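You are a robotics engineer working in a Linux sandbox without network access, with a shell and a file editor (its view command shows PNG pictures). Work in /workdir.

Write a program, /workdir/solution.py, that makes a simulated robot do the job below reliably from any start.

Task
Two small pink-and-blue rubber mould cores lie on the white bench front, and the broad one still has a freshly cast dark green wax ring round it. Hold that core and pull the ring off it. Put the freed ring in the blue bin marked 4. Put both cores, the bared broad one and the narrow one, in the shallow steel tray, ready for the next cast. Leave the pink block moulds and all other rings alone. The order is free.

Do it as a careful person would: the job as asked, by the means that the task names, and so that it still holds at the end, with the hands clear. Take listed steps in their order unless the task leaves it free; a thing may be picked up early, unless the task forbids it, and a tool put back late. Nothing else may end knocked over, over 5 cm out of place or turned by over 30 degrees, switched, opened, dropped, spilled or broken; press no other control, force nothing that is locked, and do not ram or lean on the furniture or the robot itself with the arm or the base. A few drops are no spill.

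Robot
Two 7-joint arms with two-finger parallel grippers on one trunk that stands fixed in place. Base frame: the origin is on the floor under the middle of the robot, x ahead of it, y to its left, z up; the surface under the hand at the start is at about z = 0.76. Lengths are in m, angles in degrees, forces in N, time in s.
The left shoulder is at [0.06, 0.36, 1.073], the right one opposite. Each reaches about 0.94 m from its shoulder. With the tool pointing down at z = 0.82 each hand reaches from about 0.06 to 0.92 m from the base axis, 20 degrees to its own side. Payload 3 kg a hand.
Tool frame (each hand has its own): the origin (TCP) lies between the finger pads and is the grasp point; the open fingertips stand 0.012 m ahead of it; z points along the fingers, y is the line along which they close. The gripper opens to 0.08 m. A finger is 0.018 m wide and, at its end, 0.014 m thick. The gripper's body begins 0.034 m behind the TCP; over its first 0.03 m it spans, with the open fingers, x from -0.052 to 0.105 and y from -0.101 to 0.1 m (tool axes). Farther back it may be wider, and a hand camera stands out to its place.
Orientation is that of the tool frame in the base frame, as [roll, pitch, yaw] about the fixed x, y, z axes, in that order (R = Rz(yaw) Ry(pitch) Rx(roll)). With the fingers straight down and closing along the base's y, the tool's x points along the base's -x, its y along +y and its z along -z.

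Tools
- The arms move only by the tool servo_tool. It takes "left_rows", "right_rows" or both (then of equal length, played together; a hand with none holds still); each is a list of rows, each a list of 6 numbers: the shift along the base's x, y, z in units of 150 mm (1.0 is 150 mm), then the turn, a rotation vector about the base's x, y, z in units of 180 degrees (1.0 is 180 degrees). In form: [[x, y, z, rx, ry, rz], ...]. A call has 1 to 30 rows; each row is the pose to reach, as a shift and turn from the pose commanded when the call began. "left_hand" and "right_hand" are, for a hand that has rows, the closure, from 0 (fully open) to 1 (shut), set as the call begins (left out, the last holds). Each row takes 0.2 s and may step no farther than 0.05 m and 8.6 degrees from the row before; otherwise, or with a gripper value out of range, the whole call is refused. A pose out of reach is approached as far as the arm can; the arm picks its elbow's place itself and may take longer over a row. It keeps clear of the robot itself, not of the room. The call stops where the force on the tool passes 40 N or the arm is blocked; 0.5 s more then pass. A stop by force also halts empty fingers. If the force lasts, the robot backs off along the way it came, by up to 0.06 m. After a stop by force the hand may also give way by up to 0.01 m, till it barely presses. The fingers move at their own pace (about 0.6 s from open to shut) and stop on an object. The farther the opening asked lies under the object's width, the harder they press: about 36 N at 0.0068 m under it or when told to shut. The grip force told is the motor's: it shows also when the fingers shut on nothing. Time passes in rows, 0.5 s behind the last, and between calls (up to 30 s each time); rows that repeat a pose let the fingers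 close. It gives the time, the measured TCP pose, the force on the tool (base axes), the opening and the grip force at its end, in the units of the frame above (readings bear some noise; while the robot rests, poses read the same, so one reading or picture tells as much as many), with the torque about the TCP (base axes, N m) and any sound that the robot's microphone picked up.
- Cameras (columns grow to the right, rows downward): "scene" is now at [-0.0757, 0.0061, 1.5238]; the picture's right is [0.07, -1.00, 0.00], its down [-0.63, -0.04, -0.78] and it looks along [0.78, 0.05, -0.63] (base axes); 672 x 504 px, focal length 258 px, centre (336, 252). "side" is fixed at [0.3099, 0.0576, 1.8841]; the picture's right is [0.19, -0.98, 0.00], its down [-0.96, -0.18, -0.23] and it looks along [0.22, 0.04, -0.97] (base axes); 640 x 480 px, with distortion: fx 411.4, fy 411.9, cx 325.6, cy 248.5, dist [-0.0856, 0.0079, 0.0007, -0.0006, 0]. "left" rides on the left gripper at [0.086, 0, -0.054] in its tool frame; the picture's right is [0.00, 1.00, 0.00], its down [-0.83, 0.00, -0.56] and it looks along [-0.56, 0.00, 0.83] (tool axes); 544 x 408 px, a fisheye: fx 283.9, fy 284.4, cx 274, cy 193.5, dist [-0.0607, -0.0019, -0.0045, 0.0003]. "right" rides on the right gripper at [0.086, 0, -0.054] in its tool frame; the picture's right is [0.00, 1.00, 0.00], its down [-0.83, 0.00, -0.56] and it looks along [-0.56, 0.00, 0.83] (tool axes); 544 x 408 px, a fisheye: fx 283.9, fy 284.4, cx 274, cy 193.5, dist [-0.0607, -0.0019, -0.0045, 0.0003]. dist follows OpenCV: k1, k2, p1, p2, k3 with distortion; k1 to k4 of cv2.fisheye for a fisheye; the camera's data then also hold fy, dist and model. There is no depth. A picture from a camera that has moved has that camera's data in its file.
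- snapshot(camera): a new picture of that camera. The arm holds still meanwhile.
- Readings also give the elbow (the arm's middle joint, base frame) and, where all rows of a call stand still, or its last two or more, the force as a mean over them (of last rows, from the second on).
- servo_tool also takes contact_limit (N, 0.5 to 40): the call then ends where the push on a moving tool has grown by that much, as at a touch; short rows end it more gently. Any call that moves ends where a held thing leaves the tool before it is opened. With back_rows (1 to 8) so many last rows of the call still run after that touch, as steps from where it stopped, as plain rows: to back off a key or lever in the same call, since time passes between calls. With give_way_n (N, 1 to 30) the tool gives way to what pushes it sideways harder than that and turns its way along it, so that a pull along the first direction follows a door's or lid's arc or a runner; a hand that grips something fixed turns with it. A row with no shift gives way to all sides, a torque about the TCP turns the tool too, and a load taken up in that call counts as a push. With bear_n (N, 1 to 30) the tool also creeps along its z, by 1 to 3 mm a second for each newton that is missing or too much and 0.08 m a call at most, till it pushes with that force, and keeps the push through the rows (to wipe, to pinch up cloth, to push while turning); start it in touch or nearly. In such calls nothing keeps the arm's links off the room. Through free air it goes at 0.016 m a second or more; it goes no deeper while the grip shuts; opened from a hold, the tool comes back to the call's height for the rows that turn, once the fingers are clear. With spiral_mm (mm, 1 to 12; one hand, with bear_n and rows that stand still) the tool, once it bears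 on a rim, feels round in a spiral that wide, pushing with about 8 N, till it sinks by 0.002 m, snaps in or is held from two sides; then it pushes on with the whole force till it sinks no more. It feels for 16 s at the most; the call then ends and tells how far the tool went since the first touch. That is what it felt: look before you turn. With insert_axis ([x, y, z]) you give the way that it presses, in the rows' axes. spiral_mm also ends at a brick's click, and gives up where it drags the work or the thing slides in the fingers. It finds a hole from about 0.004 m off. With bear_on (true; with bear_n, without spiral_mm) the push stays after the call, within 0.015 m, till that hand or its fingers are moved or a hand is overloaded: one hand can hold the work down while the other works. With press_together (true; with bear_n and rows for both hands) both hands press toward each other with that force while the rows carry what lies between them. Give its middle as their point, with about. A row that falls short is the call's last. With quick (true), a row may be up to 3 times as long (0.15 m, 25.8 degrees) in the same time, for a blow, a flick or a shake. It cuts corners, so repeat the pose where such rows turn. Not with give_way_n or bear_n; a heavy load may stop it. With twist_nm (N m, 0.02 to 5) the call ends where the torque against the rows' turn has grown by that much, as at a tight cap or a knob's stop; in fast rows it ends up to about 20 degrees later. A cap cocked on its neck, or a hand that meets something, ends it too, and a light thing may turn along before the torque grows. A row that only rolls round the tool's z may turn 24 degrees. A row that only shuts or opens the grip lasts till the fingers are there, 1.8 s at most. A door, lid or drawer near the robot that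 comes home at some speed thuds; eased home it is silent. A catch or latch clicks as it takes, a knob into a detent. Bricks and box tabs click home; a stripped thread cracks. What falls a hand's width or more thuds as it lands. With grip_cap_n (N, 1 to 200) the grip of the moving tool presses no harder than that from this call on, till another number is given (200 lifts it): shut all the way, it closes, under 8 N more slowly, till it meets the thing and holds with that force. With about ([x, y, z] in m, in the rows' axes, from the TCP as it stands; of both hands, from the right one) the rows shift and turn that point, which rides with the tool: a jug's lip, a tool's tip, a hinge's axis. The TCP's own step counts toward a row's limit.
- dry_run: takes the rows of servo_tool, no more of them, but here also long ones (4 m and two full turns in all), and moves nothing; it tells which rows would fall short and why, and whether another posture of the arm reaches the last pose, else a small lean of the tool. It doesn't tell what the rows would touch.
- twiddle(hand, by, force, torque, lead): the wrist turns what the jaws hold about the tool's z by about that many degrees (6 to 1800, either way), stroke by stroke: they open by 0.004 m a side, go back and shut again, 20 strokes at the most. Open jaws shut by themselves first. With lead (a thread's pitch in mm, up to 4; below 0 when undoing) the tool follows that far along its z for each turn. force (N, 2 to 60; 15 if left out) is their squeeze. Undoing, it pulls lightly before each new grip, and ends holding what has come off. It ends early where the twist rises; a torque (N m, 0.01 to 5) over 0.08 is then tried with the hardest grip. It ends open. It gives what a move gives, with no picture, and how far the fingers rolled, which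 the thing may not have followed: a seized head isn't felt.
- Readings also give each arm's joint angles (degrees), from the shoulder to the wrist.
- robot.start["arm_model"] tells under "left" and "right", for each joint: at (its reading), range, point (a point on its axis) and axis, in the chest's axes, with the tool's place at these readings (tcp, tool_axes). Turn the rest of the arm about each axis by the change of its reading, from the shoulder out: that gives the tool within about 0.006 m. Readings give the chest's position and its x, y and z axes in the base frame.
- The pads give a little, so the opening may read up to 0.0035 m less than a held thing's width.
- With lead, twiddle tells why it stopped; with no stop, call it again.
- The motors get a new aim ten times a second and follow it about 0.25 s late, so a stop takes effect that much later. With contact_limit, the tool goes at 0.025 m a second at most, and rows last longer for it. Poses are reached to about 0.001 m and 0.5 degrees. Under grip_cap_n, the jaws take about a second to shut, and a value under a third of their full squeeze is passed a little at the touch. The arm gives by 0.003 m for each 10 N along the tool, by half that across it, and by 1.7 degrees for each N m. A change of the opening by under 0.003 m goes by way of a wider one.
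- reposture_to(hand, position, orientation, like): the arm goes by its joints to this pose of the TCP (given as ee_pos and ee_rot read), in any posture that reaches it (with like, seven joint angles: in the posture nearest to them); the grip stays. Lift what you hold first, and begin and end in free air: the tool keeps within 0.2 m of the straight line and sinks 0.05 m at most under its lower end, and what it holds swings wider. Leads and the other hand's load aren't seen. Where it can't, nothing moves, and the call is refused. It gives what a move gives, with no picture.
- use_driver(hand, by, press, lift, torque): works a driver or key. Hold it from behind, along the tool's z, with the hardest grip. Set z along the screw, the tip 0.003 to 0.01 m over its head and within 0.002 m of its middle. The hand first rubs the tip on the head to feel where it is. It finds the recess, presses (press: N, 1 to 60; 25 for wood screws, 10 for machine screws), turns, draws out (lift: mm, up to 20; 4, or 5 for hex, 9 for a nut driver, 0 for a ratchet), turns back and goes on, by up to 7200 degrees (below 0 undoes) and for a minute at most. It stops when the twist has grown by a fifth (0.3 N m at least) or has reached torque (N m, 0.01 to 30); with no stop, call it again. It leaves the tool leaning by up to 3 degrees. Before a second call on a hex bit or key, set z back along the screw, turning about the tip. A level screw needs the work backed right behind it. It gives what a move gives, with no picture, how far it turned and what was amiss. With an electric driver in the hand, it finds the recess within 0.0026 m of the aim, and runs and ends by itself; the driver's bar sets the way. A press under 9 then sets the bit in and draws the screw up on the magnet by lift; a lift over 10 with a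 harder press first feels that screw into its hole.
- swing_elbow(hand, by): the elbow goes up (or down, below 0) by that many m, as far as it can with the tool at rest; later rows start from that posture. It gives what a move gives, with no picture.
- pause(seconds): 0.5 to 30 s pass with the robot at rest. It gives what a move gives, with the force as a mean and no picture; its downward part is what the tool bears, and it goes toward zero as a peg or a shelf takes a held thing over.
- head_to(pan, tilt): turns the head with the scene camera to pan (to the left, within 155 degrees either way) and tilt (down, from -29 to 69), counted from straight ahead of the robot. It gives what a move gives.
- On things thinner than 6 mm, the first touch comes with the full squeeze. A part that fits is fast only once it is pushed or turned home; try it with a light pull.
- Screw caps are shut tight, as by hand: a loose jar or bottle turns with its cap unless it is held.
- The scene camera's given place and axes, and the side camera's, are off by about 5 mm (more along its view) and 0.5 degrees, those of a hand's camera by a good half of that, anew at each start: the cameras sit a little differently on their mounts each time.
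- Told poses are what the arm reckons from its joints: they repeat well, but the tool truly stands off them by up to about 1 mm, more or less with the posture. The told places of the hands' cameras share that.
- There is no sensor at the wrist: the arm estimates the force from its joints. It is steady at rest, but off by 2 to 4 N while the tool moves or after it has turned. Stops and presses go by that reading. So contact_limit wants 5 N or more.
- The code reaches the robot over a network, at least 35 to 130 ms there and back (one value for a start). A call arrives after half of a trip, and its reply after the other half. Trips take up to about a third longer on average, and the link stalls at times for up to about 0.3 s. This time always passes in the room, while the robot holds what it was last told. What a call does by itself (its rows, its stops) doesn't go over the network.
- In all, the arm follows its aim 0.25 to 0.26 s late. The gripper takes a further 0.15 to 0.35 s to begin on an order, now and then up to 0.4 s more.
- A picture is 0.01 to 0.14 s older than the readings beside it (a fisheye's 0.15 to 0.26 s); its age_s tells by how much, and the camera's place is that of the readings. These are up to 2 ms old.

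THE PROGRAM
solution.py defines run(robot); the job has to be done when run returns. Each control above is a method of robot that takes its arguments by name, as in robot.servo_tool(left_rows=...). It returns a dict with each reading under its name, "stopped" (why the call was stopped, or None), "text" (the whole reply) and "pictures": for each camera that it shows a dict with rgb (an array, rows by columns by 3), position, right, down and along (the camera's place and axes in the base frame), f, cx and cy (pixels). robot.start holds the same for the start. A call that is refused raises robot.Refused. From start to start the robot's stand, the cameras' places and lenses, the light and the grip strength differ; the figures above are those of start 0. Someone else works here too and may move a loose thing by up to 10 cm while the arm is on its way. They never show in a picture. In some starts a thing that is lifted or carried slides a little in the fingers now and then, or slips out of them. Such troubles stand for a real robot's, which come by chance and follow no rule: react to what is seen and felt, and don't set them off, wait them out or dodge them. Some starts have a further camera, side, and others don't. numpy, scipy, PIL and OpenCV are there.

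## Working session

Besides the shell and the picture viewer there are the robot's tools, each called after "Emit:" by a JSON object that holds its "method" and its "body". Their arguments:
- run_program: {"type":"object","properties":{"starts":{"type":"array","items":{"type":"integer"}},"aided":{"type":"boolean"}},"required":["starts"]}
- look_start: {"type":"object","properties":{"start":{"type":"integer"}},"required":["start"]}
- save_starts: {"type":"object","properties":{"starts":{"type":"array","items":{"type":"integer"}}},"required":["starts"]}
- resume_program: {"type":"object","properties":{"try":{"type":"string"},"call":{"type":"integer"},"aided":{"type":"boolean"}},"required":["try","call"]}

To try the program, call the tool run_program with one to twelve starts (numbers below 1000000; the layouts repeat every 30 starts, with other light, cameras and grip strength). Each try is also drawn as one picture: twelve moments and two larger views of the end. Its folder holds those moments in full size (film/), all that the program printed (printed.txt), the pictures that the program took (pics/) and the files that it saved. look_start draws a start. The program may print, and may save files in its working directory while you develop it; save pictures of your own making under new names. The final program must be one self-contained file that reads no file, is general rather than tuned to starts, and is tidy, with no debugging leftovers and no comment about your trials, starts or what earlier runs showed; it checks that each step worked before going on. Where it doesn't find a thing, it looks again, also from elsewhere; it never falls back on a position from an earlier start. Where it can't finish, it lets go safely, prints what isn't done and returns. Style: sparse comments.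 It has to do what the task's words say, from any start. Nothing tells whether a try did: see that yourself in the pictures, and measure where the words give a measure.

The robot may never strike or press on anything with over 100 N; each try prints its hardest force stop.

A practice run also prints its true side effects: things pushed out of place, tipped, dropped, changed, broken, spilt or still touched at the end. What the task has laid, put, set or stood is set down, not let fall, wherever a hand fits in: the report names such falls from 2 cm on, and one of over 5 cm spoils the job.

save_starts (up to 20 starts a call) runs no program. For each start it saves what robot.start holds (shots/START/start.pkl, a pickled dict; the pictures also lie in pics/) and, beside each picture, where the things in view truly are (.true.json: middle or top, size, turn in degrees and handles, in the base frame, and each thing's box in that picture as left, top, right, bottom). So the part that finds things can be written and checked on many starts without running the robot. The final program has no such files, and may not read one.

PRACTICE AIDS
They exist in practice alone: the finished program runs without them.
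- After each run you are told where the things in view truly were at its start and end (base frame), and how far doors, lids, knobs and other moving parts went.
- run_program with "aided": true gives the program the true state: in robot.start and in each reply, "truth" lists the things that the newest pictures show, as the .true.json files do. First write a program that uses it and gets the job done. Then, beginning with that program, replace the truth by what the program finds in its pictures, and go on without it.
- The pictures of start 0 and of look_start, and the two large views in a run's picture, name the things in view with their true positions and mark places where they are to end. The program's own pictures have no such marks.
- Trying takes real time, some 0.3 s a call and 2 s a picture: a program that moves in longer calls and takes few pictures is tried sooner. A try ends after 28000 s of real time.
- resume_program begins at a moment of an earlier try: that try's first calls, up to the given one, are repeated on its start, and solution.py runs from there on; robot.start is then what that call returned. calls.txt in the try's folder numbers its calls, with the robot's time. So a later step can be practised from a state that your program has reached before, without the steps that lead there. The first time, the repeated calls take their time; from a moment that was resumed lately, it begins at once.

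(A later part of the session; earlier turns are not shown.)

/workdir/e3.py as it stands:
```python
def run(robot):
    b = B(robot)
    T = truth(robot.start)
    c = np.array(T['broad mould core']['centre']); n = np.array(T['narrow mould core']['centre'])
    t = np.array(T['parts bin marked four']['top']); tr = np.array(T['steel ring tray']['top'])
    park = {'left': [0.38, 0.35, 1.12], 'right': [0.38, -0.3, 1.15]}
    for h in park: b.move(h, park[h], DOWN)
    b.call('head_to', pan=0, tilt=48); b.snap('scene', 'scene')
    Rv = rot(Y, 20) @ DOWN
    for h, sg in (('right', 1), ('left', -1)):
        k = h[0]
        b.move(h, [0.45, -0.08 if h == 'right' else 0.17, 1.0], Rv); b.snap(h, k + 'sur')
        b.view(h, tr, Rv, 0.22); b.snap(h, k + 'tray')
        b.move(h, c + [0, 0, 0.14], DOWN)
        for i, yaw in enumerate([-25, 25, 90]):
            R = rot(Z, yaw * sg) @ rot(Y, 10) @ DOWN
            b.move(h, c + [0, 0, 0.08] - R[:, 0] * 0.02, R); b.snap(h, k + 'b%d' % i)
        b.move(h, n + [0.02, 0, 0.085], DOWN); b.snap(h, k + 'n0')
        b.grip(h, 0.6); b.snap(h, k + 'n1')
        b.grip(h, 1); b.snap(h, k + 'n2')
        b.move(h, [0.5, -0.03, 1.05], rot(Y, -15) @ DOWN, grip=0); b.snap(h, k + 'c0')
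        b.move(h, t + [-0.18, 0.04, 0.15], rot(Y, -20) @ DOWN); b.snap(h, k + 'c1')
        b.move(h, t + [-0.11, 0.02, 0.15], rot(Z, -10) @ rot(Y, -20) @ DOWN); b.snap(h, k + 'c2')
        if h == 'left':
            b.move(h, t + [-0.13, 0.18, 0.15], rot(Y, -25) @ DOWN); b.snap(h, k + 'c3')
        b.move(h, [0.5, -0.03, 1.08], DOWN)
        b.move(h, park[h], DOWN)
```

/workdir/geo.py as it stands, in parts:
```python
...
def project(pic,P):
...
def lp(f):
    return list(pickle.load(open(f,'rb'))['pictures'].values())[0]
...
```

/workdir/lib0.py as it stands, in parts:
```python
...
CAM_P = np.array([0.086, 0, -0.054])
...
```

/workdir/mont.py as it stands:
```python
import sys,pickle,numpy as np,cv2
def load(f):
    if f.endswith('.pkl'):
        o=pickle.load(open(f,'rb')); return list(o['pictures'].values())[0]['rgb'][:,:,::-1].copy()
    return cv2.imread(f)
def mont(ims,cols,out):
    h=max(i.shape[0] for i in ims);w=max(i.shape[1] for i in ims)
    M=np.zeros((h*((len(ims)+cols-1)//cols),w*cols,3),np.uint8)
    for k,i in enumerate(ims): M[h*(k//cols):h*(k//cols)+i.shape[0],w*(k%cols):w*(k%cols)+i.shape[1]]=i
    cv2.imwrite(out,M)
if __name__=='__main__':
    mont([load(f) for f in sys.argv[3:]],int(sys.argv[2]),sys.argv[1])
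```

View /workdir/v/a.png

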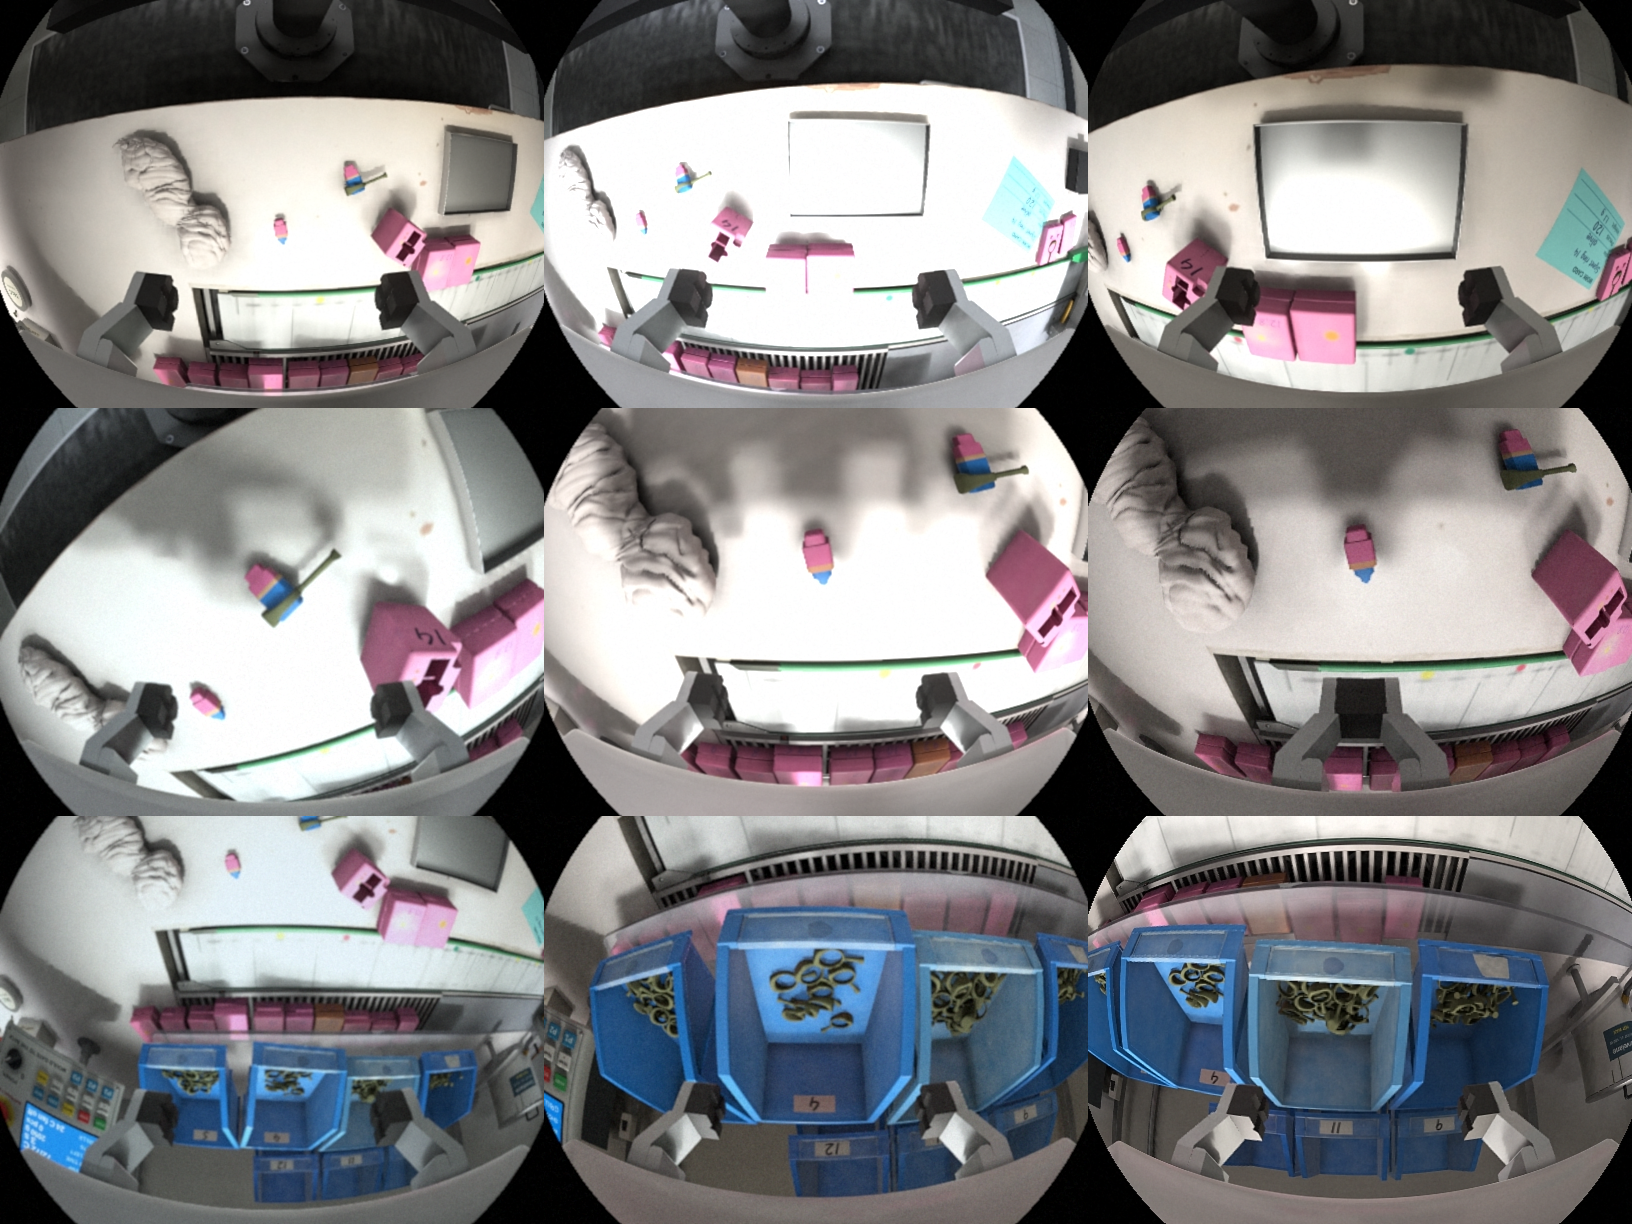

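```bash
cd /workdir; python3 - <<'E'
from geo import *
from mont import mont
from lib0 import *
ims=[]
for s,n in [(2,'lb0'),(2,'ln1'),(2,'ln2'),(1,'lb0')]:
    p=dict(lp(f'runs/005_start{s}/{n}.pkl'))
    p.update(position=CAM_P,right=Y,down=np.array([-0.8268,0,-0.5625]),along=np.array([-0.5625,0,0.8268]))
    ys=np.arange(-0.07,0.07,0.0001);zs=np.arange(0.02,-0.02,-0.0002)
    P=np.stack(np.broadcast_arrays(0.009,ys[None,:],zs[:,None]),-1)
    uv=project(p,P).astype(np.float32)
    im=cv2.remap(p['rgb'],uv[...,0],uv[...,1],cv2.INTER_CUBIC)[:,:,::-1]
    im=(255*(im/255.)**0.6).astype(np.uint8).copy()
    for k in range(0,1400,100): cv2.line(im,(k,0),(k,12),(0,0,255))
    for k in range(0,200,50): cv2.line(im,(0,k),(12,k),(0,0,255))
    ims.append(im)
mont(ims,1,'v/a.png')
E
```

```text
(no output)
```

View /workdir/v/a.png

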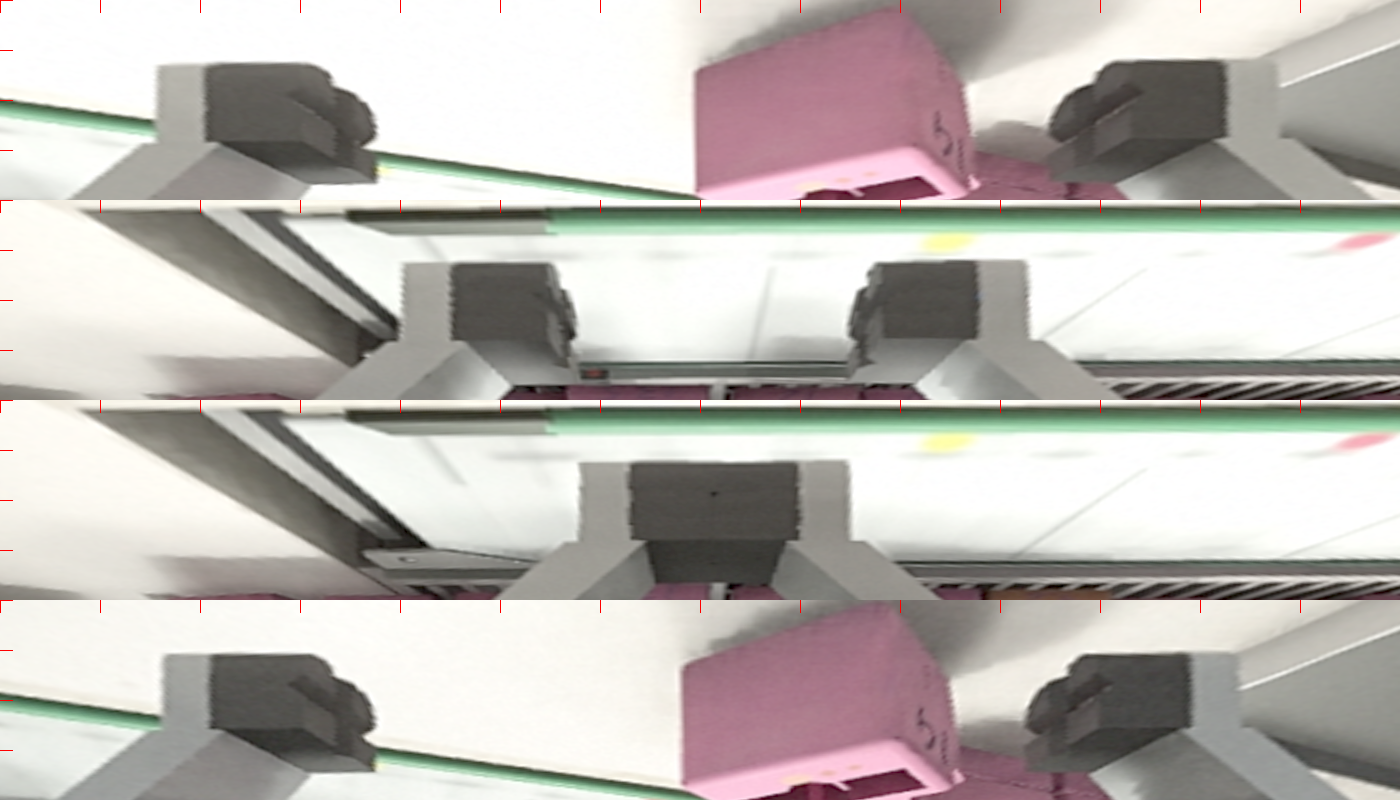

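```bash
cd /workdir; mkdir -p src; cat > src/a_base.py <<'E'
"""Pull a wax ring off its mould core, put the ring in bin 4 and both cores in the steel tray."""
import itertools

import cv2
import numpy as np
from scipy import ndimage, optimize
from scipy.spatial.transform import Rotation

X, Y, Z = np.eye(3)
MM = 0.001
BENCH_Z = 0.76
SIDE = {"left": 1, "right": -1}
OTHER = {"left": "right", "right": "left"}


class Trouble(Exception):
    """A step did not work."""


# ---------------------------------------------------------------- geometry

def unit(v):
    v = np.asarray(v, float)
    return v / max(np.linalg.norm(v), 1e-12)


def turn(axis, degrees):
    return Rotation.from_rotvec(unit(axis) * np.radians(degrees)).as_matrix()


def frame(z, y):
    z = unit(z)
    y = unit(y - z * (y @ z))
    return np.column_stack([np.cross(y, z), y, z])


def heading(v):
    return float(np.degrees(np.arctan2(v[1], v[0])))


def wrap(degrees, period=360):
    return (degrees + period / 2) % period - period / 2


def at_height(p, z):
    return np.array([p[0], p[1], z])


def apart(p, q):
    return float(np.hypot(p[0] - q[0], p[1] - q[1]))


def polish(cost, start, steps, calls=400):
    start, steps = np.asarray(start, float), np.asarray(steps, float)
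    simplex = np.vstack([np.zeros(len(start)), np.eye(len(start))])
    found = optimize.minimize(lambda v: cost(start + v * steps), simplex[0], method="Nelder-Mead",
                              options=dict(initial_simplex=simplex, xatol=0.03, fatol=1e9, maxfev=calls))
    return start + found.x * steps, float(found.fun)


DOWN = frame(-Z, Y)
CAMERA_AT = np.array([0.086, 0.0, -0.054])


# ---------------------------------------------------------------- pictures

class View:
    """A picture with its camera model; mount is the camera's offset in the base frame."""

    def __init__(self, picture, mount=0.0):
        self.rgb = np.asarray(picture["rgb"], np.float32)
        self.origin = np.asarray(picture["position"], float) + mount
        self.axes = np.array([picture["right"], picture["down"], picture["along"]], float)
        self.focal = np.array([picture["f"], picture.get("fy", picture["f"])])
        self.centre = np.array([picture["cx"], picture["cy"]])
        self.lens = picture["dist"] if picture.get("model") == "fisheye" else None
        self.smooth = cv2.GaussianBlur(self.rgb, (0, 0), 0.8)
        self.tone = np.log(self.smooth.mean(2) + 8)

    def stretch(self, angle):
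        k, s = self.lens, angle * angle
        return 1 + s * (k[0] + s * (k[1] + s * (k[2] + s * k[3])))

    def project(self, points):
        q = (np.asarray(points) - self.origin) @ self.axes.T
        if self.lens is None:
            return self.centre + self.focal * q[..., :2] / np.maximum(q[..., 2:], 1e-3)
        radius = np.hypot(q[..., 0], q[..., 1]) + 1e-12
        angle = np.minimum(np.arctan2(radius, q[..., 2]), 1.5)
        return self.centre + self.focal * q[..., :2] * (angle * self.stretch(angle) / radius)[..., None]

    def rays(self, pixels):
        q = (np.asarray(pixels, float) - self.centre) / self.focal
        radius = np.linalg.norm(q, axis=-1, keepdims=True) + 1e-12
        angle = np.arctan(radius)
        for _ in range(0 if self.lens is None else 12):
            angle = np.minimum(radius / self.stretch(angle), 1.5)
        return np.concatenate([q / radius * np.sin(angle), np.cos(angle)], -1) @ self.axes

    def on_plane(self, pixels, level, normal=Z):
        rays = self.rays(pixels)
        slope = rays @ normal
        reach = (level - self.origin @ normal) / np.where(np.abs(slope) < 1e-6, 1e-6, slope)
        return self.origin + rays * np.where(reach > 0, reach, 50.0)[..., None]

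    def sample(self, image, points, outside=0.0):
        pixels = self.project(points).astype(np.float32)
        flat = pixels.reshape(-1, 2)
        padded = np.pad(flat, ((0, -len(flat) % 512), (0, 0))).reshape(-1, 512, 2)
        values = cv2.remap(image, padded, None, cv2.INTER_LINEAR, borderValue=(outside,) * 4)
        values = values.reshape((-1,) + image.shape[2:])[:len(flat)]
        return values.reshape(pixels.shape[:-1] + image.shape[2:])

    def scale(self, point):
        """Metres per pixel at a point."""
        return float(np.linalg.norm(point - self.origin) / self.focal[0])


def crossing(lines):
    """The point nearest to lines given as (origin, direction), and its largest distance from them."""
    across = [np.eye(3) - np.outer(d, d) for _, d in lines]
    point = np.linalg.lstsq(sum(across), sum(a @ o for a, (o, _) in zip(across, lines)), rcond=None)[0]
    return point, max(np.linalg.norm(a @ (point - o)) for a, (o, _) in zip(across, lines))


def blobs(mask, least):
    """The pixels (column, row) of each connected patch of a mask."""
    labels, _ = ndimage.label(mask, np.ones((3, 3)))
    for number, box in enumerate(ndimage.find_objects(labels), 1):
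        rows, columns = np.nonzero(labels[box] == number)
        if len(rows) >= least:
            yield np.column_stack([columns + box[1].start, rows + box[0].start])


def ramp(value, low, high):
    return np.clip((value - low) / (high - low), 0, 1)


E
cat > t_cal.py <<'E'
exec(open('src/a_base.py').read())
import pickle,glob
from geo import lp
CAMAX=np.array([[0,1,0],[-0.8268,0,-0.5625],[-0.5625,0,0.8268]])
def camera_mount(views, TIP=0.0085, TH=0.0084, PX=0.009):
    a,b=[],[]
    for s in (-1,1):
        for t in np.linspace(0,1,8):
            p=np.array([PX,s*(0.04+TH),TIP-0.002-0.012*t]); a.append(p-s*Y*0.0006); b.append(p+s*Y*0.0006)
            p=np.array([PX,s*(0.04+0.007*t),TIP]); a.append(p-Z*0.0008); b.append(p+Z*0.0008)
    a,b=np.array(a),np.array(b)
    def score(d):
        d=np.atleast_2d(d)[:,None]
        tot=0
        for v in views:
            g=v.smooth.mean(2)
            A=v.sample(g,a-d);B=v.sample(g,b-d)
            tot=tot+np.sqrt(np.maximum(B-A,0)).mean(1)
        return tot/len(views)
    g=np.arange(-0.008,0.0081,0.0008)
    G=np.array(list(itertools.product(g,g,g)))
    d=G[np.argmax(score(G))]
    d,c=polish(lambda d:-score(d)[0],d,[0.0005]*3)
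    return d,-c
def tv(p):
    p=dict(p);p.update(position=CAMERA_AT,right=CAMAX[0],down=CAMAX[1],along=CAMAX[2]);return View(p)
if __name__=='__main__':
  D=[]
  for s in [1,2,3,4,5,6,8,9]:
    for h in 'lr':
        o=[]
        for n in ['sur','b0','b1']:
            d,c=camera_mount([tv(lp(f'runs/005_start{s}/{h}{n}.pkl'))]);o+=[(CAMAX@d*1000).round(1),round(c,1)]
        print(s,h,*o);D.append(CAMAX@d)
  print(np.mean(D,0),np.std(D,0))
  D=[]
  for f in glob.glob('shots/*/start.pkl'):
    P=pickle.load(open(f,'rb'))['pictures']
    for h in ['left','right']: D.append(CAMAX@camera_mount([tv(P[h])])[0])
  print(np.median(D,0),np.mean(D,0),np.std(D,0),np.percentile(D,[2,10,90,98],axis=0))
E
python3 t_cal.py
```

```text
1 l [2.2 2.2 4.9] 10.8 [-0.   0.9  0.7] 10.8 [-0.1  0.9  0.7] 9.1
1 r [1.1 2.8 7.9] 10.0 [-1.2  1.4  4. ] 8.2 [-1.2  1.5  4. ] 10.3
2 l [0.8 2.4 9.7] 10.5 [-1.4  1.2  5.6] 10.9 [-1.5  1.2  5.8] 9.3
2 r [3.2 2.9 4.7] 9.0 [1.  1.6 0.6] 8.2 [1.  1.7 0.4] 10.4
3 l [ 2.3 -0.2  4.6] 9.9 [ 0.1 -1.7  0.2] 9.9 [ 0.1 -1.7  0.3] 8.8
3 r [-1.1 -0.2  2.7] 10.6 [-1.1 -0.2  2.8] 8.6 [-1.  -0.2  2.8] 10.6
4 l [-0.8  0.8 -2.4] 10.1 [-0.8  0.8 -2.4] 10.5 [-0.8  0.8 -2.4] 8.9
4 r [-2.6  2.6  4.8] 10.9 [-0.5  1.3  0.6] 8.8 [-0.4  1.3  0.5] 10.7
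5 l [1.4 1.8 3.2] 10.0 [1.4 1.8 3.2] 10.5 [1.4 1.8 3.2] 8.6
5 r [-2.6  1.8  1.7] 10.9 [-0.4  0.4 -2.6] 8.9 [1.8 1.8 1.4] 10.5
6 l [1.9 1.6 1.9] 11.0 [1.8 1.6 1.8] 10.4 [-0.3  0.3 -2.2] 8.7
6 r [2.1 1.2 5.9] 9.7 [-0.1 -0.3  1.8] 8.2 [-0.1 -0.2  1.7] 9.9
8 l [2.6 1.2 4.1] 11.2 [2.6 1.1 4.1] 11.4 [2.6 1.2 4. ] 10.2
8 r [-1.6  1.3 -3.3] 10.5 [-1.6  1.3 -3.3] 9.3 [-1.6  1.3 -3.3] 10.2
9 l [0.7 2.7 1.5] 10.5 [0.8 2.7 1.5] 10.3 [0.7 2.7 1.4] 8.8
9 r [-3.3  3.6  0.3] 10.0 [-1.1  2.5 -4.3] 8.5 [-1.1  2.5 -4.2] 10.0
[-3.07463521e-05  1.05318494e-03  8.76804017e-04] [0.00118631 0.00105082 0.0027179 ]
[9.55017670e-05 1.17992286e-03 1.48353402e-03] [0.00022643 0.00113414 0.0012148 ] [0.0013472  0.00174425 0.00309057] [[-0.00201504 -0.00228718 -0.00485553]
 [-0.00149062 -0.00116395 -0.00286184]
 [ 0.00190674  0.00342856  0.00486889]
 [ 0.00286677  0.00428669  0.00707774]]
```

```bash
cd /workdir; cat > src/b_colour.py <<'E'
def camera_mount(pictures):
    """How far a hand camera sits off its told place (tool axes), from the edges of the open finger pads."""
    nominal = dict(position=CAMERA_AT, right=Y, down=[-0.8268, 0, -0.5625], along=[-0.5625, 0, 0.8268])
    views = [View({**picture, **nominal}) for picture in pictures]
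    dark, light = [], []
    for side, t in itertools.product((-1, 1), np.linspace(0, 1, 8)):
        for edge, out in (([PAD_SIDE, side * 48.4, PAD_END - 2 - 12 * t], side * 0.6 * Y),
                          ([PAD_SIDE, side * (40 + 7 * t), PAD_END], 0.8 * Z)):
            dark.append((edge - out) * MM)
            light.append((edge + out) * MM)

    def contrast(offsets):
        offsets = np.atleast_2d(offsets)[:, None]
        total = 0
        for view in views:
            grey = np.sqrt(view.smooth.mean(2))
            pad = view.sample(grey, dark - offsets)
            total += np.sqrt(np.maximum(view.sample(grey, light - offsets) - pad, 0)).mean(1) - 0.3 * pad.std(1)
        return total

    grid = np.array(list(itertools.product(np.arange(-9, 9.1, 0.9) * MM, repeat=3)))
    return polish(lambda offset: -contrast(offset)[0], grid[np.argmax(contrast(grid))], [0.5 * MM] * 3)[0]


def balanced(view):
    """The picture with the colour cast of its grey parts taken out."""
    pixels = view.smooth[::3, ::3].reshape(-1, 3)
    top, low = pixels.max(1), pixels.min(1)
    grey = pixels[(top < 245) & (low > 30) & (top - low < 0.25 * top)]
    if len(grey) < 50:
        return view.smooth
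    return view.smooth / np.median(grey / grey.mean(1, keepdims=True), 0)


def colours(view):
    """How pink, blue and wax green each pixel is, from 0 to 1."""
    r, g, b = np.moveaxis(balanced(view), 2, 0)
    pink = ramp((r - g) / (r + g + 12), 0.09, 0.19) * ramp((b - g) / (b + g + 12), -0.02, 0.04)
    blue = ramp((b - r) / (b + r + 12), 0.12, 0.30) * ramp((b - g) / (b + g + 12), 0.02, 0.08)
    wax = ramp((g - b) / (g + b + 12), 0.05, 0.13) * ramp((g - r) / (g + r + 12), -0.05, -0.01)
    wax *= ramp((g - r) / (g + r + 12), 0.2, 0.12)
    return np.dstack([pink, blue, wax]).astype(np.float32)


E
cat > t_col.py <<'E'
PAD_SIDE,PAD_END=9,8.5
exec(open('src/a_base.py').read()+open('src/b_colour.py').read())
from geo import lp
from mont import mont
ims=[]
for f in ['005_start8/lsur','005_start3/lb1','005_start9/ln2','004_start0/h2','005_start6/rb0','005_start8/scene']:
    v=View(lp(f'runs/{f}.pkl'));c=colours(v)
    im=(c[...,[1,2,0]]*215+v.rgb[...,::-1]*0.15).astype(np.uint8)
    ims.append(im[:408,:544])
mont(ims,3,'v/a.png')
E
python3 t_col.py
```

```text
(no output)
```

View /workdir/v/a.png

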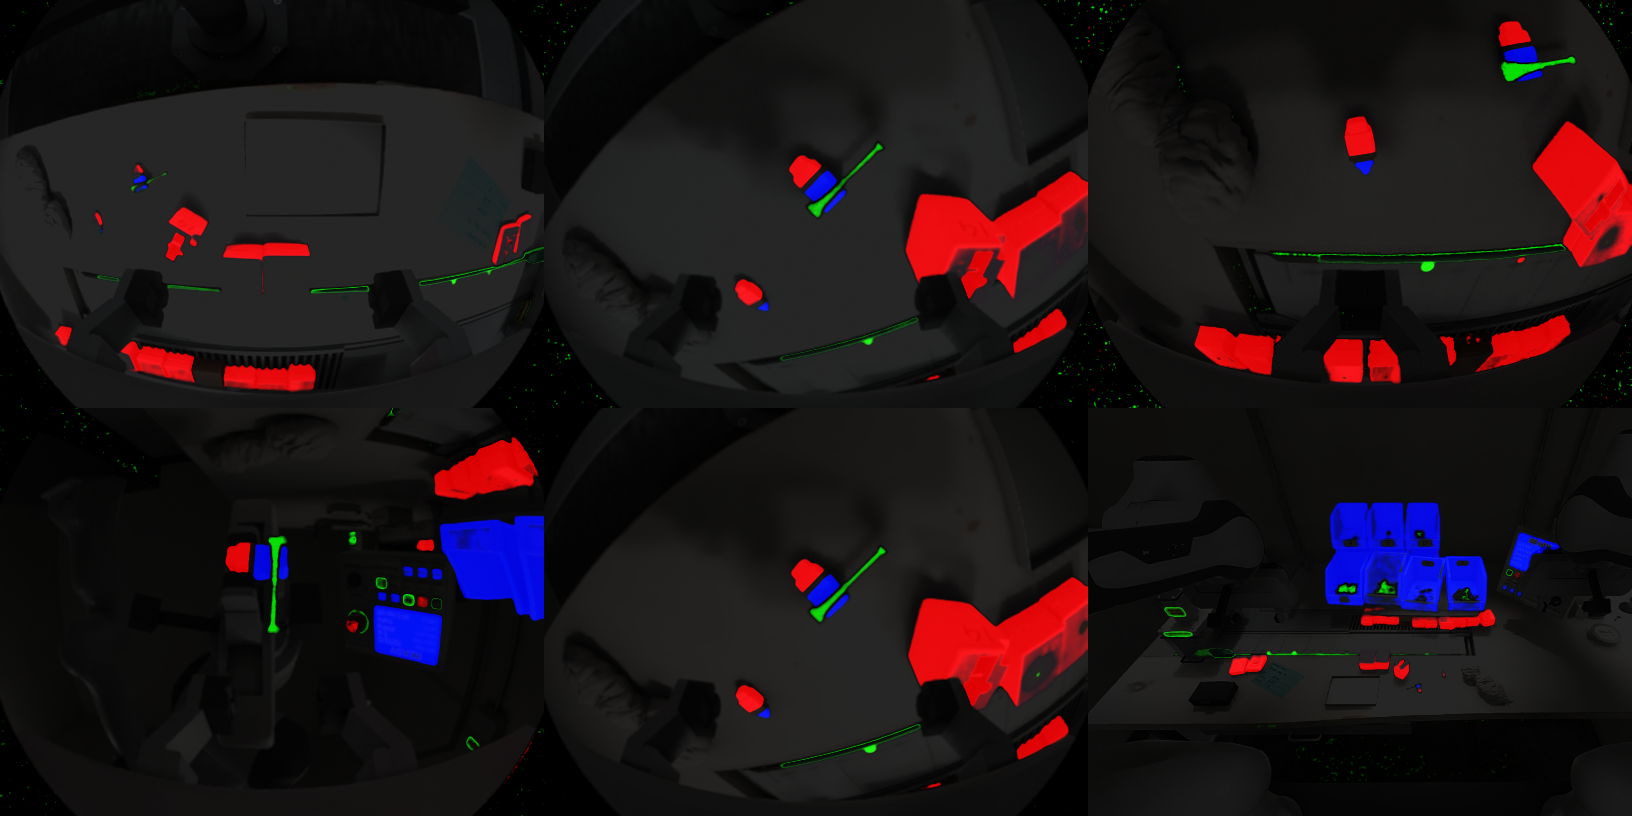

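```bash
cd /workdir; cat > t_fit.py <<'E'
PAD_SIDE,PAD_END=9,8.5
exec(open('src/a_base.py').read()+open('src/b_colour.py').read())
from geo import lp
from mont import mont
import pickle,time
PINK,BLUE,WAX,PLAIN=(255,0,0),(0,255,0),(0,0,255),(0,0,0)
def section(x,w,t,bevel):
    return [(x,sy*y,sz*z) for sy in(-1,1) for sz in(-1,1) for y,z in((w,t-bevel),(w-bevel,t))]
def piece(col,*secs): return col,np.array([p for s in secs for p in section(*s)])*MM
def ring(x,ro=11.3,ri=9.5,w0=2,w1=5.2,sig=13.2,L=40,rs=1.5,rk=2.3):
    def cut(a):
        c,s=np.cos(a),np.sin(a);k=(1-c)/2
        w=w0+(w1-w0)*k**3;r=ro+(sig-ro)*min(1,1.5*k**6)
        return [(x+d*w,q*c,q*s) for d in(-1,1) for q in(ri,r)]
    A=np.linspace(0,2*np.pi,13)
    P=[(WAX,np.array(cut(a)+cut(b))*MM) for a,b in zip(A,A[1:])]
    for y0,y1,r in((11,24,rs),(24,L-3.5,rs),(L-3.5,L,rk)):
        P.append((WAX,np.array([(x+b,y,c) for y in(y0,y1) for _,b,c in section(0,r,r,0.55*r)])*MM))
    return P
def broad(p):
    return [piece(PINK,(-16,p[0],p[1],.5),(p[2],p[0],p[1],.5)),piece(PINK,(p[2],p[3],p[4],1),(p[5],p[6],p[7],1)),piece(PLAIN,(p[5],p[6],p[7],1),(p[8],p[6],p[7],1)),
      piece(BLUE,(p[8],p[6],p[7],1.5),(4,p[9],p[10],2)),piece(BLUE,(4,p[9],p[10],2),(14,p[9],p[10],2),(16,p[11],p[10]-1,2))]+ring(*p[12:])
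def narrow(p):
    return [piece(PINK,(-16,p[0],p[1],.5),(p[2],p[0],p[1],.5)),piece(PINK,(p[2],p[3],p[4],1),(p[5],p[3],p[4],1)),piece(PLAIN,(p[5],p[3],p[4],1),(p[6],p[3],p[4],1)),
      piece(BLUE,(p[6],p[7],p[8],1.5),(9,p[9],p[8],1.5),(16,p[10],p[10],.5))]
class Patch:
    def __init__(s,v,c,r=0.045):
        s.v=v;u=v.project(c);k=r/v.scale(c)
        s.lo=np.maximum(u-k,0).astype(int);hi=(u+k).astype(int)
        s.obs=colours(v)[s.lo[1]:hi[1],s.lo[0]:hi[0]]
    def draw(s,shape,p,R):
        h,w=s.obs.shape[:2];S=3
        im=np.zeros((h*S,w*S,3),np.uint8)
        pts=p+np.vstack([q for _,q in shape])@R.T
        uv=(((s.v.project(pts)-s.lo+.5)*S-.5)*16).astype(np.int32)
        e=np.cumsum([0]+[len(q) for _,q in shape])
        d=np.add.reduceat(np.linalg.norm(pts-s.v.origin,axis=1),e[:-1])/np.diff(e)
        for i in np.argsort(-d): cv2.fillConvexPoly(im,cv2.convexHull(uv[e[i]:e[i+1]]),shape[i][0],cv2.LINE_8,4)
        return cv2.resize(im,(w,h),interpolation=cv2.INTER_AREA).astype(np.float32)/255
    def res(s,shape,p,R): return cv2.GaussianBlur(s.draw(shape,p,R)-s.obs,(0,0),1.0)[::2,::2].ravel()
def gn(f,x,st,n=6):
    x=np.array(x,float);st=np.array(st,float)
    for _ in range(n):
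        r=f(x);J=np.column_stack([(f(x+e*st)-f(x-e*st))/2 for e in np.eye(len(x))])
        H=J.T@J;x=x-np.linalg.solve(H+0.3*np.eye(len(x)),J.T@r)*st
    return x,float((f(x)**2).sum())
pb=np.array([5,3.8,-11.5,7,5.3,-4.5,7.7,5.7,-2.5,8.8,6,7.5, 10,11.3,9.5,2,5.2,13.2,40,1.5,2.3]);pn=np.array([5,3.8,-11,7.3,5.8,1.5,5,5.5,4,4.5,1.5])
Rb=turn(Z,22)@turn(Y,-16);Rn=turn(Z,11)
data=[]
for s in [1,2,3,4,5,6,8,9]:
    for h in ['left','right']:
        O=[pickle.load(open(f'runs/005_start{s}/{h[0]}{n}.pkl','rb')) for n in ['b0','b1','b2','n0']]
        T={t['name']:t for o in O for t in o['truth']}
        P=[o['pictures'][h] for o in O]
        ms=[camera_mount([p]) for p in P[:2]]
        m=camera_mount(P[:2])
        CA=np.array([[0,1,0],[-0.8268,0,-0.5625],[-0.5625,0,0.8268]])
        V=[View(p) for p in P];Rt=[v.axes.T@CA for v in V]
        c=np.array(T['broad mould core']['centre']);n=np.array(T['narrow mould core']['centre'])
        data.append(dict(s=s,h=h,m=m,ms=ms,V=V,Rt=Rt,o=[v.origin.copy() for v in V],c=c,n=n,pb=[Patch(v,c) for v in V[:3]],pn=[Patch(V[3],n,.025)],x=np.r_[m*1000,0,0,0,0,0,0]))
def setm(d,m):
    for v,o,R in zip(d['V'],d['o'],d['Rt']): v.origin=o+R@m
def pose(d,x): return d['c']+x[3:6]*MM*[1,1,0],Rotation.from_rotvec(np.radians(x[6:9])).as_matrix()@Rb
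for it in range(2):
    sh=broad(pb)
    for d in data:
        def f(x):
            setm(d,x[:3]*MM);return np.concatenate([p.res(sh,*pose(d,x)) for p in d['pb']])
        d['x'],c=gn(f,d['x'],[.4]*6+[1.5]*3)
        setm(d,d['x'][:3]*MM)
        if it: print(d['s'],d['h'],(d['m']*1000).round(1),((d['ms'][0]-d['ms'][1])*1000).round(1),(d['x'][:3]-d['m']*1000).round(1),d['x'][3:].round(1),round(c))
    pb,c=gn(lambda q:np.concatenate([p.res(broad(q),*pose(d,d['x'])) for d in data[::3] for p in d['pb']]),pb,[.3]*len(pb),3);print(pb.round(1),c)
print(np.mean([d['x'][:3]-d['m']*1000 for d in data],0),np.std([d['x'][:3]-d['m']*1000 for d in data],0))
pn,c=gn(lambda q:np.concatenate([p.res(narrow(q),d['n']+np.r_[q[-2:],0]*MM,Rn) for d in data for p in d['pn']]),np.r_[pn,0,0],[.3]*(len(pn)+2),5);print(pn.round(1),c)
ims=[]
for d in data[4:6]:
    for p,sh,po in [(p,broad(pb),pose(d,d['x'])) for p in d['pb']]+[(d['pn'][0],narrow(pn),(d['n'],Rn))]:
        ims+=[cv2.resize((i[...,[1,2,0]]*255).astype(np.uint8),(240,240)) for i in(p.obs,p.draw(sh,*po))]
mont(ims,8,'v/a.png')
E
time python3 t_fit.py
```

```text
[  5.3   5.  -11.3   7.    4.9  -4.2   8.4   5.4  -1.3   8.7   5.4   7.6
   9.9  10.7  10.6   1.7   4.4  13.2  40.2   0.7   1.6] 1050.6607666015625
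1 left [-1.2 -0.   0.2] [ 0.  -0.1 -0. ] [ 1.2  0.  -1. ] [ 2.1 -0.3  0.   0.3 -1.  -0. ] 101
1 right [-3.5 -1.2  2.7] [-0.   0.1  0. ] [ 2.7 -0.4 -3.4] [ 1.4 -0.4  0.   0.6  0.3 -0.3] 200
2 left [-4.2 -1.5  4.3] [ 0.  -0.1 -0.1] [ 1.6  0.3 -1.8] [ 0.   0.3  0.   0.6 -0.5  0.5] 91
2 right [-1.7  0.9 -0.2] [-0.1  0.1  0.1] [ 3.2 -0.1 -4.2] [-0.6  0.5  0.   2.4  1.   0.7] 243
3 left [1.3 0.  1.5] [ 0.1 -0.1 -0.1] [ 2.6  0.6 -3.3] [1.6 0.8 0.  0.5 0.2 0.1] 98
3 right [-1.3 -1.1  2.6] [0.  0.1 0. ] [ 2.   0.  -1.9] [1.7 0.5 0.  1.6 0.7 0.6] 173
4 left [ 0.6 -0.8 -2.2] [ 0.  -0.2  0.1] [ 2.3 -0.3 -2.6] [ 1.4  0.1  0.   1.2 -0.1 -0. ] 108
4 right [-1.4 -0.5  0. ] [-0.1  0.1  0.1] [ 1.6  0.4 -2.8] [ 1.3  0.7  0.  -0.   0.1 -0.2] 210
5 left [-3.2  1.4  1.9] [ 0.  -0.1 -0. ] [ 2.1 -0.1 -1.9] [-0.2 -0.8  0.   0.5 -0.5 -0.1] 88
5 right [ 1.1 -0.4 -2.1] [-0.   0.1  0. ] [ 2.2  0.4 -2.5] [ 1.2 -0.3  0.   0.7  0.   0.1] 188
6 left [ 1.  -0.3 -1.8] [ 0.1 -0.1 -0.1] [ 2.1  0.2 -2.1] [ 0.6  0.4  0.  -0.6 -0.8 -0.1] 94
6 right [-0.7 -0.1  2. ] [-0.1 -0.   0.1] [ 2.3 -0.1 -4.4] [ 0.2  0.1  0.   0.2  1.1 -0.4] 200
8 left [-3.3  2.6  2.8] [ 0.1 -0.1 -0. ] [ 2.5  0.1 -2.5] [ 1.3 -0.2  0.   1.3  1.4  0. ] 119
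8 right [ 0.8 -1.7 -3.3] [ 0.1  0.1 -0.1] [ 2.5 -0.2 -3.1] [ 1.4 -0.9  0.   0.4  0.5 -0.4] 237
9 left [-3.1  0.7 -0.1] [-0.  -0.1  0. ] [ 2.   0.3 -1.3] [ 2.  -0.6  0.   0.5 -0.7 -0.2] 81
9 right [ 0.4 -1.1 -4.7] [ 0.1  0.1 -0.1] [ 3.2 -0.2 -3.9] [ 0.9 -0.6  0.   0.8  0.8 -0.4] 271
[  5.3   5.3 -11.2   7.    4.9  -4.1   8.4   5.4  -1.2   8.6   5.2   7.6
   9.9  10.7  10.7   1.7   4.2  13.3  40.    0.7   1.6] 1020.1263427734375
[ 2.25925235  0.06027125 -2.6732737 ] [0.52080699 0.27884879 0.96555141]
[  4.8   4.9 -10.4   7.    5.6   1.3   5.8   5.2   4.4   4.8   1.2   0.2
  -0.4] 344.8958740234375
real	0m57.847s
user	1m4.023s
sys	0m2.058s
```

View /workdir/v/a.png

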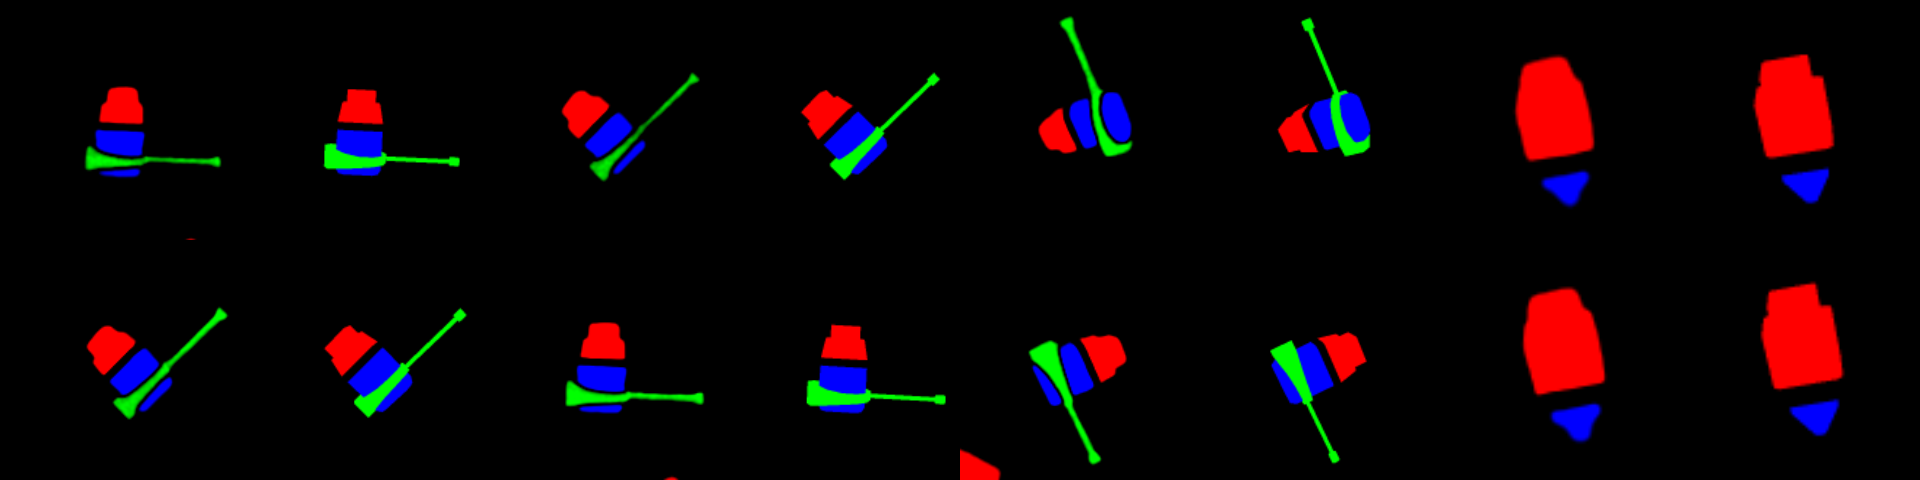

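```bash
cd /workdir; cat > t_lab.py <<'E'
PAD_SIDE,PAD_END=10.7,7.9
exec(open('src/a_base.py').read()+open('src/b_colour.py').read())
from geo import lp
from mont import mont
LABEL=np.array([46,21])*MM
def labels(view):
    r,g,b=np.moveaxis(balanced(view),2,0)
    bl=cv2.GaussianBlur((b-r)/(b+r+12),(0,0),0.7)
    out=[]
    for level in (0.12,0.06,0.2):
        blue=bl>level
        holes=ndimage.binary_fill_holes(blue)&~blue
        holes=ndimage.binary_opening(ndimage.binary_fill_holes(holes),np.ones((3,3)))
        for px in blobs(holes,120):
            if len(px)>6000 or any(np.linalg.norm(px.mean(0)-o[0])<8 for o in out): continue
            mid=view.rays(px.mean(0));n=unit(mid*[1,1,0]);right=np.cross(n,Z)
            P=view.on_plane(px,(view.origin+mid)@n,n)-view.origin-mid
            q=np.column_stack([P@right,P[:,2]])
            sl=np.polyfit(q[:,0],q[:,1],1)[0]
            v=q[:,1]-sl*q[:,0]
            w,h=q[:,0].std()*12**.5,v.std()*12**.5
            inside=np.mean((abs(q[:,0]-q[:,0].mean())<.53*w)&(abs(v-v.mean())<.55*h))
            if not 1.4<w/h<3 or inside<0.93: continue
            u,t=np.meshgrid(np.linspace(-.5,.5,92)*w+q[:,0].mean(),np.linspace(.5,-.5,42)*h+v.mean())
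            face=view.sample(view.rgb[...,:2].mean(2),view.origin+mid+u[...,None]*right+(t+sl*u)[...,None]*Z)
            out.append((px.mean(0),view.origin+mid*LABEL[1]/h,face,w/h,inside))
    return out
if __name__=='__main__':
  ims=[]
  for s in [1,2,3,4,5,6,8,9]:
    for n in ['lc0','lc1','rc1','lc2','lc3']:
        v=View(lp(f'runs/005_start{s}/{n}.pkl'))
        for c,p,f,a,i in labels(v):
            im=cv2.cvtColor(np.clip(f/np.median(f)*200,0,255).astype(np.uint8),cv2.COLOR_GRAY2BGR)
            im=cv2.copyMakeBorder(im,0,24,0,4,0);cv2.putText(im,f'{s}{n} {a:.1f}',(0,52),0,.35,(0,255,255));cv2.putText(im,'%.2f %.2f %.2f'%tuple(p),(0,63),0,.3,(0,255,255));ims.append(im)
  mont(ims,16,'v/a.png')
E
time python3 t_lab.py
```

```text
real	0m9.503s
user	0m5.710s
sys	0m0.181s
```

View /workdir/v/a.png

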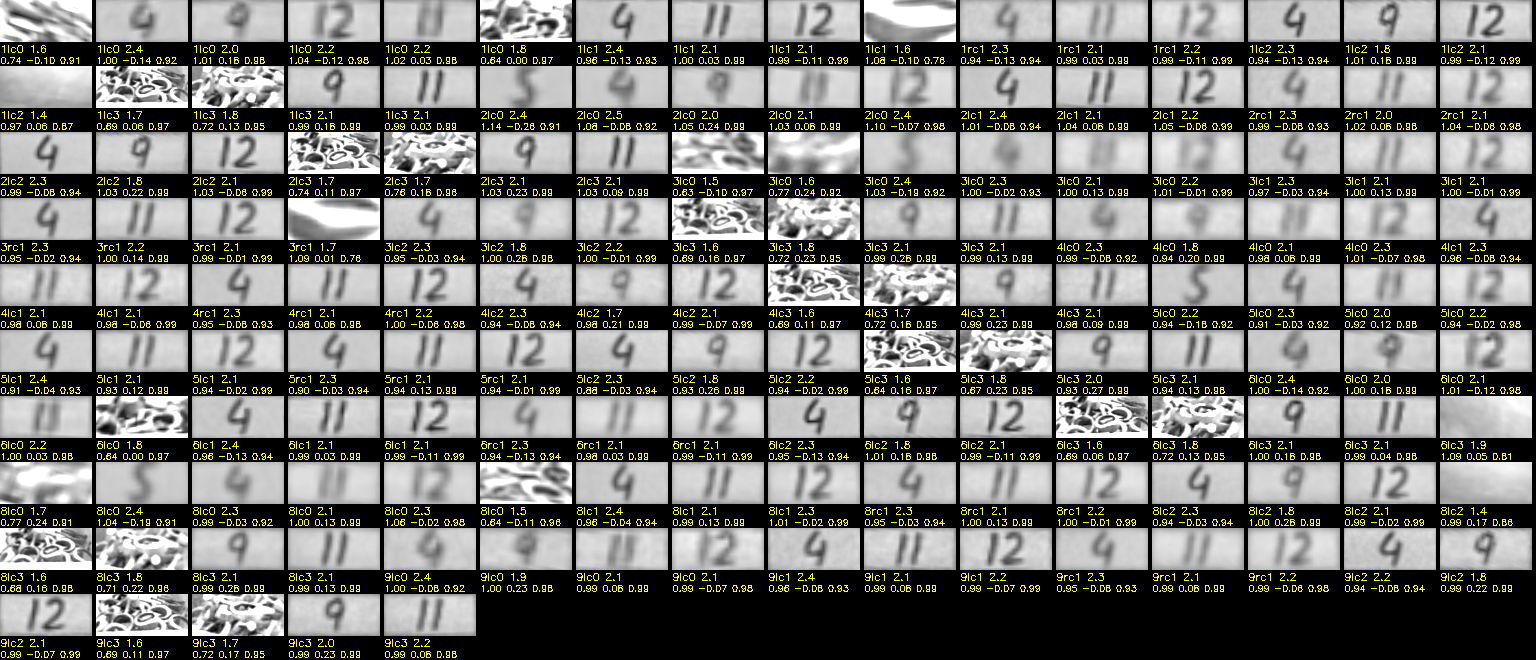

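```bash
cd /workdir; python3 - <<'E'
from t_lab import *
ims=[]
for f in ['1/lc2','6/lc1','5/lc0']:
    v=View(lp(f'runs/005_start{f}.pkl'))
    for c,p,fc,a,i in labels(v)[:3 if f[0]!='5' else 1]:
        im=cv2.cvtColor(cv2.resize(cv2.normalize(fc,None,0,255,cv2.NORM_MINMAX).astype(np.uint8),None,fx=5,fy=5,interpolation=cv2.INTER_CUBIC),cv2.COLOR_GRAY2BGR)
        for k in range(0,460,50):
            for j in range(0,210,50): cv2.circle(im,(k,j),1,(0,0,255))
        ims.append(im)
mont(ims,4,'v/a.png')
E
```

```text
(no output)
```

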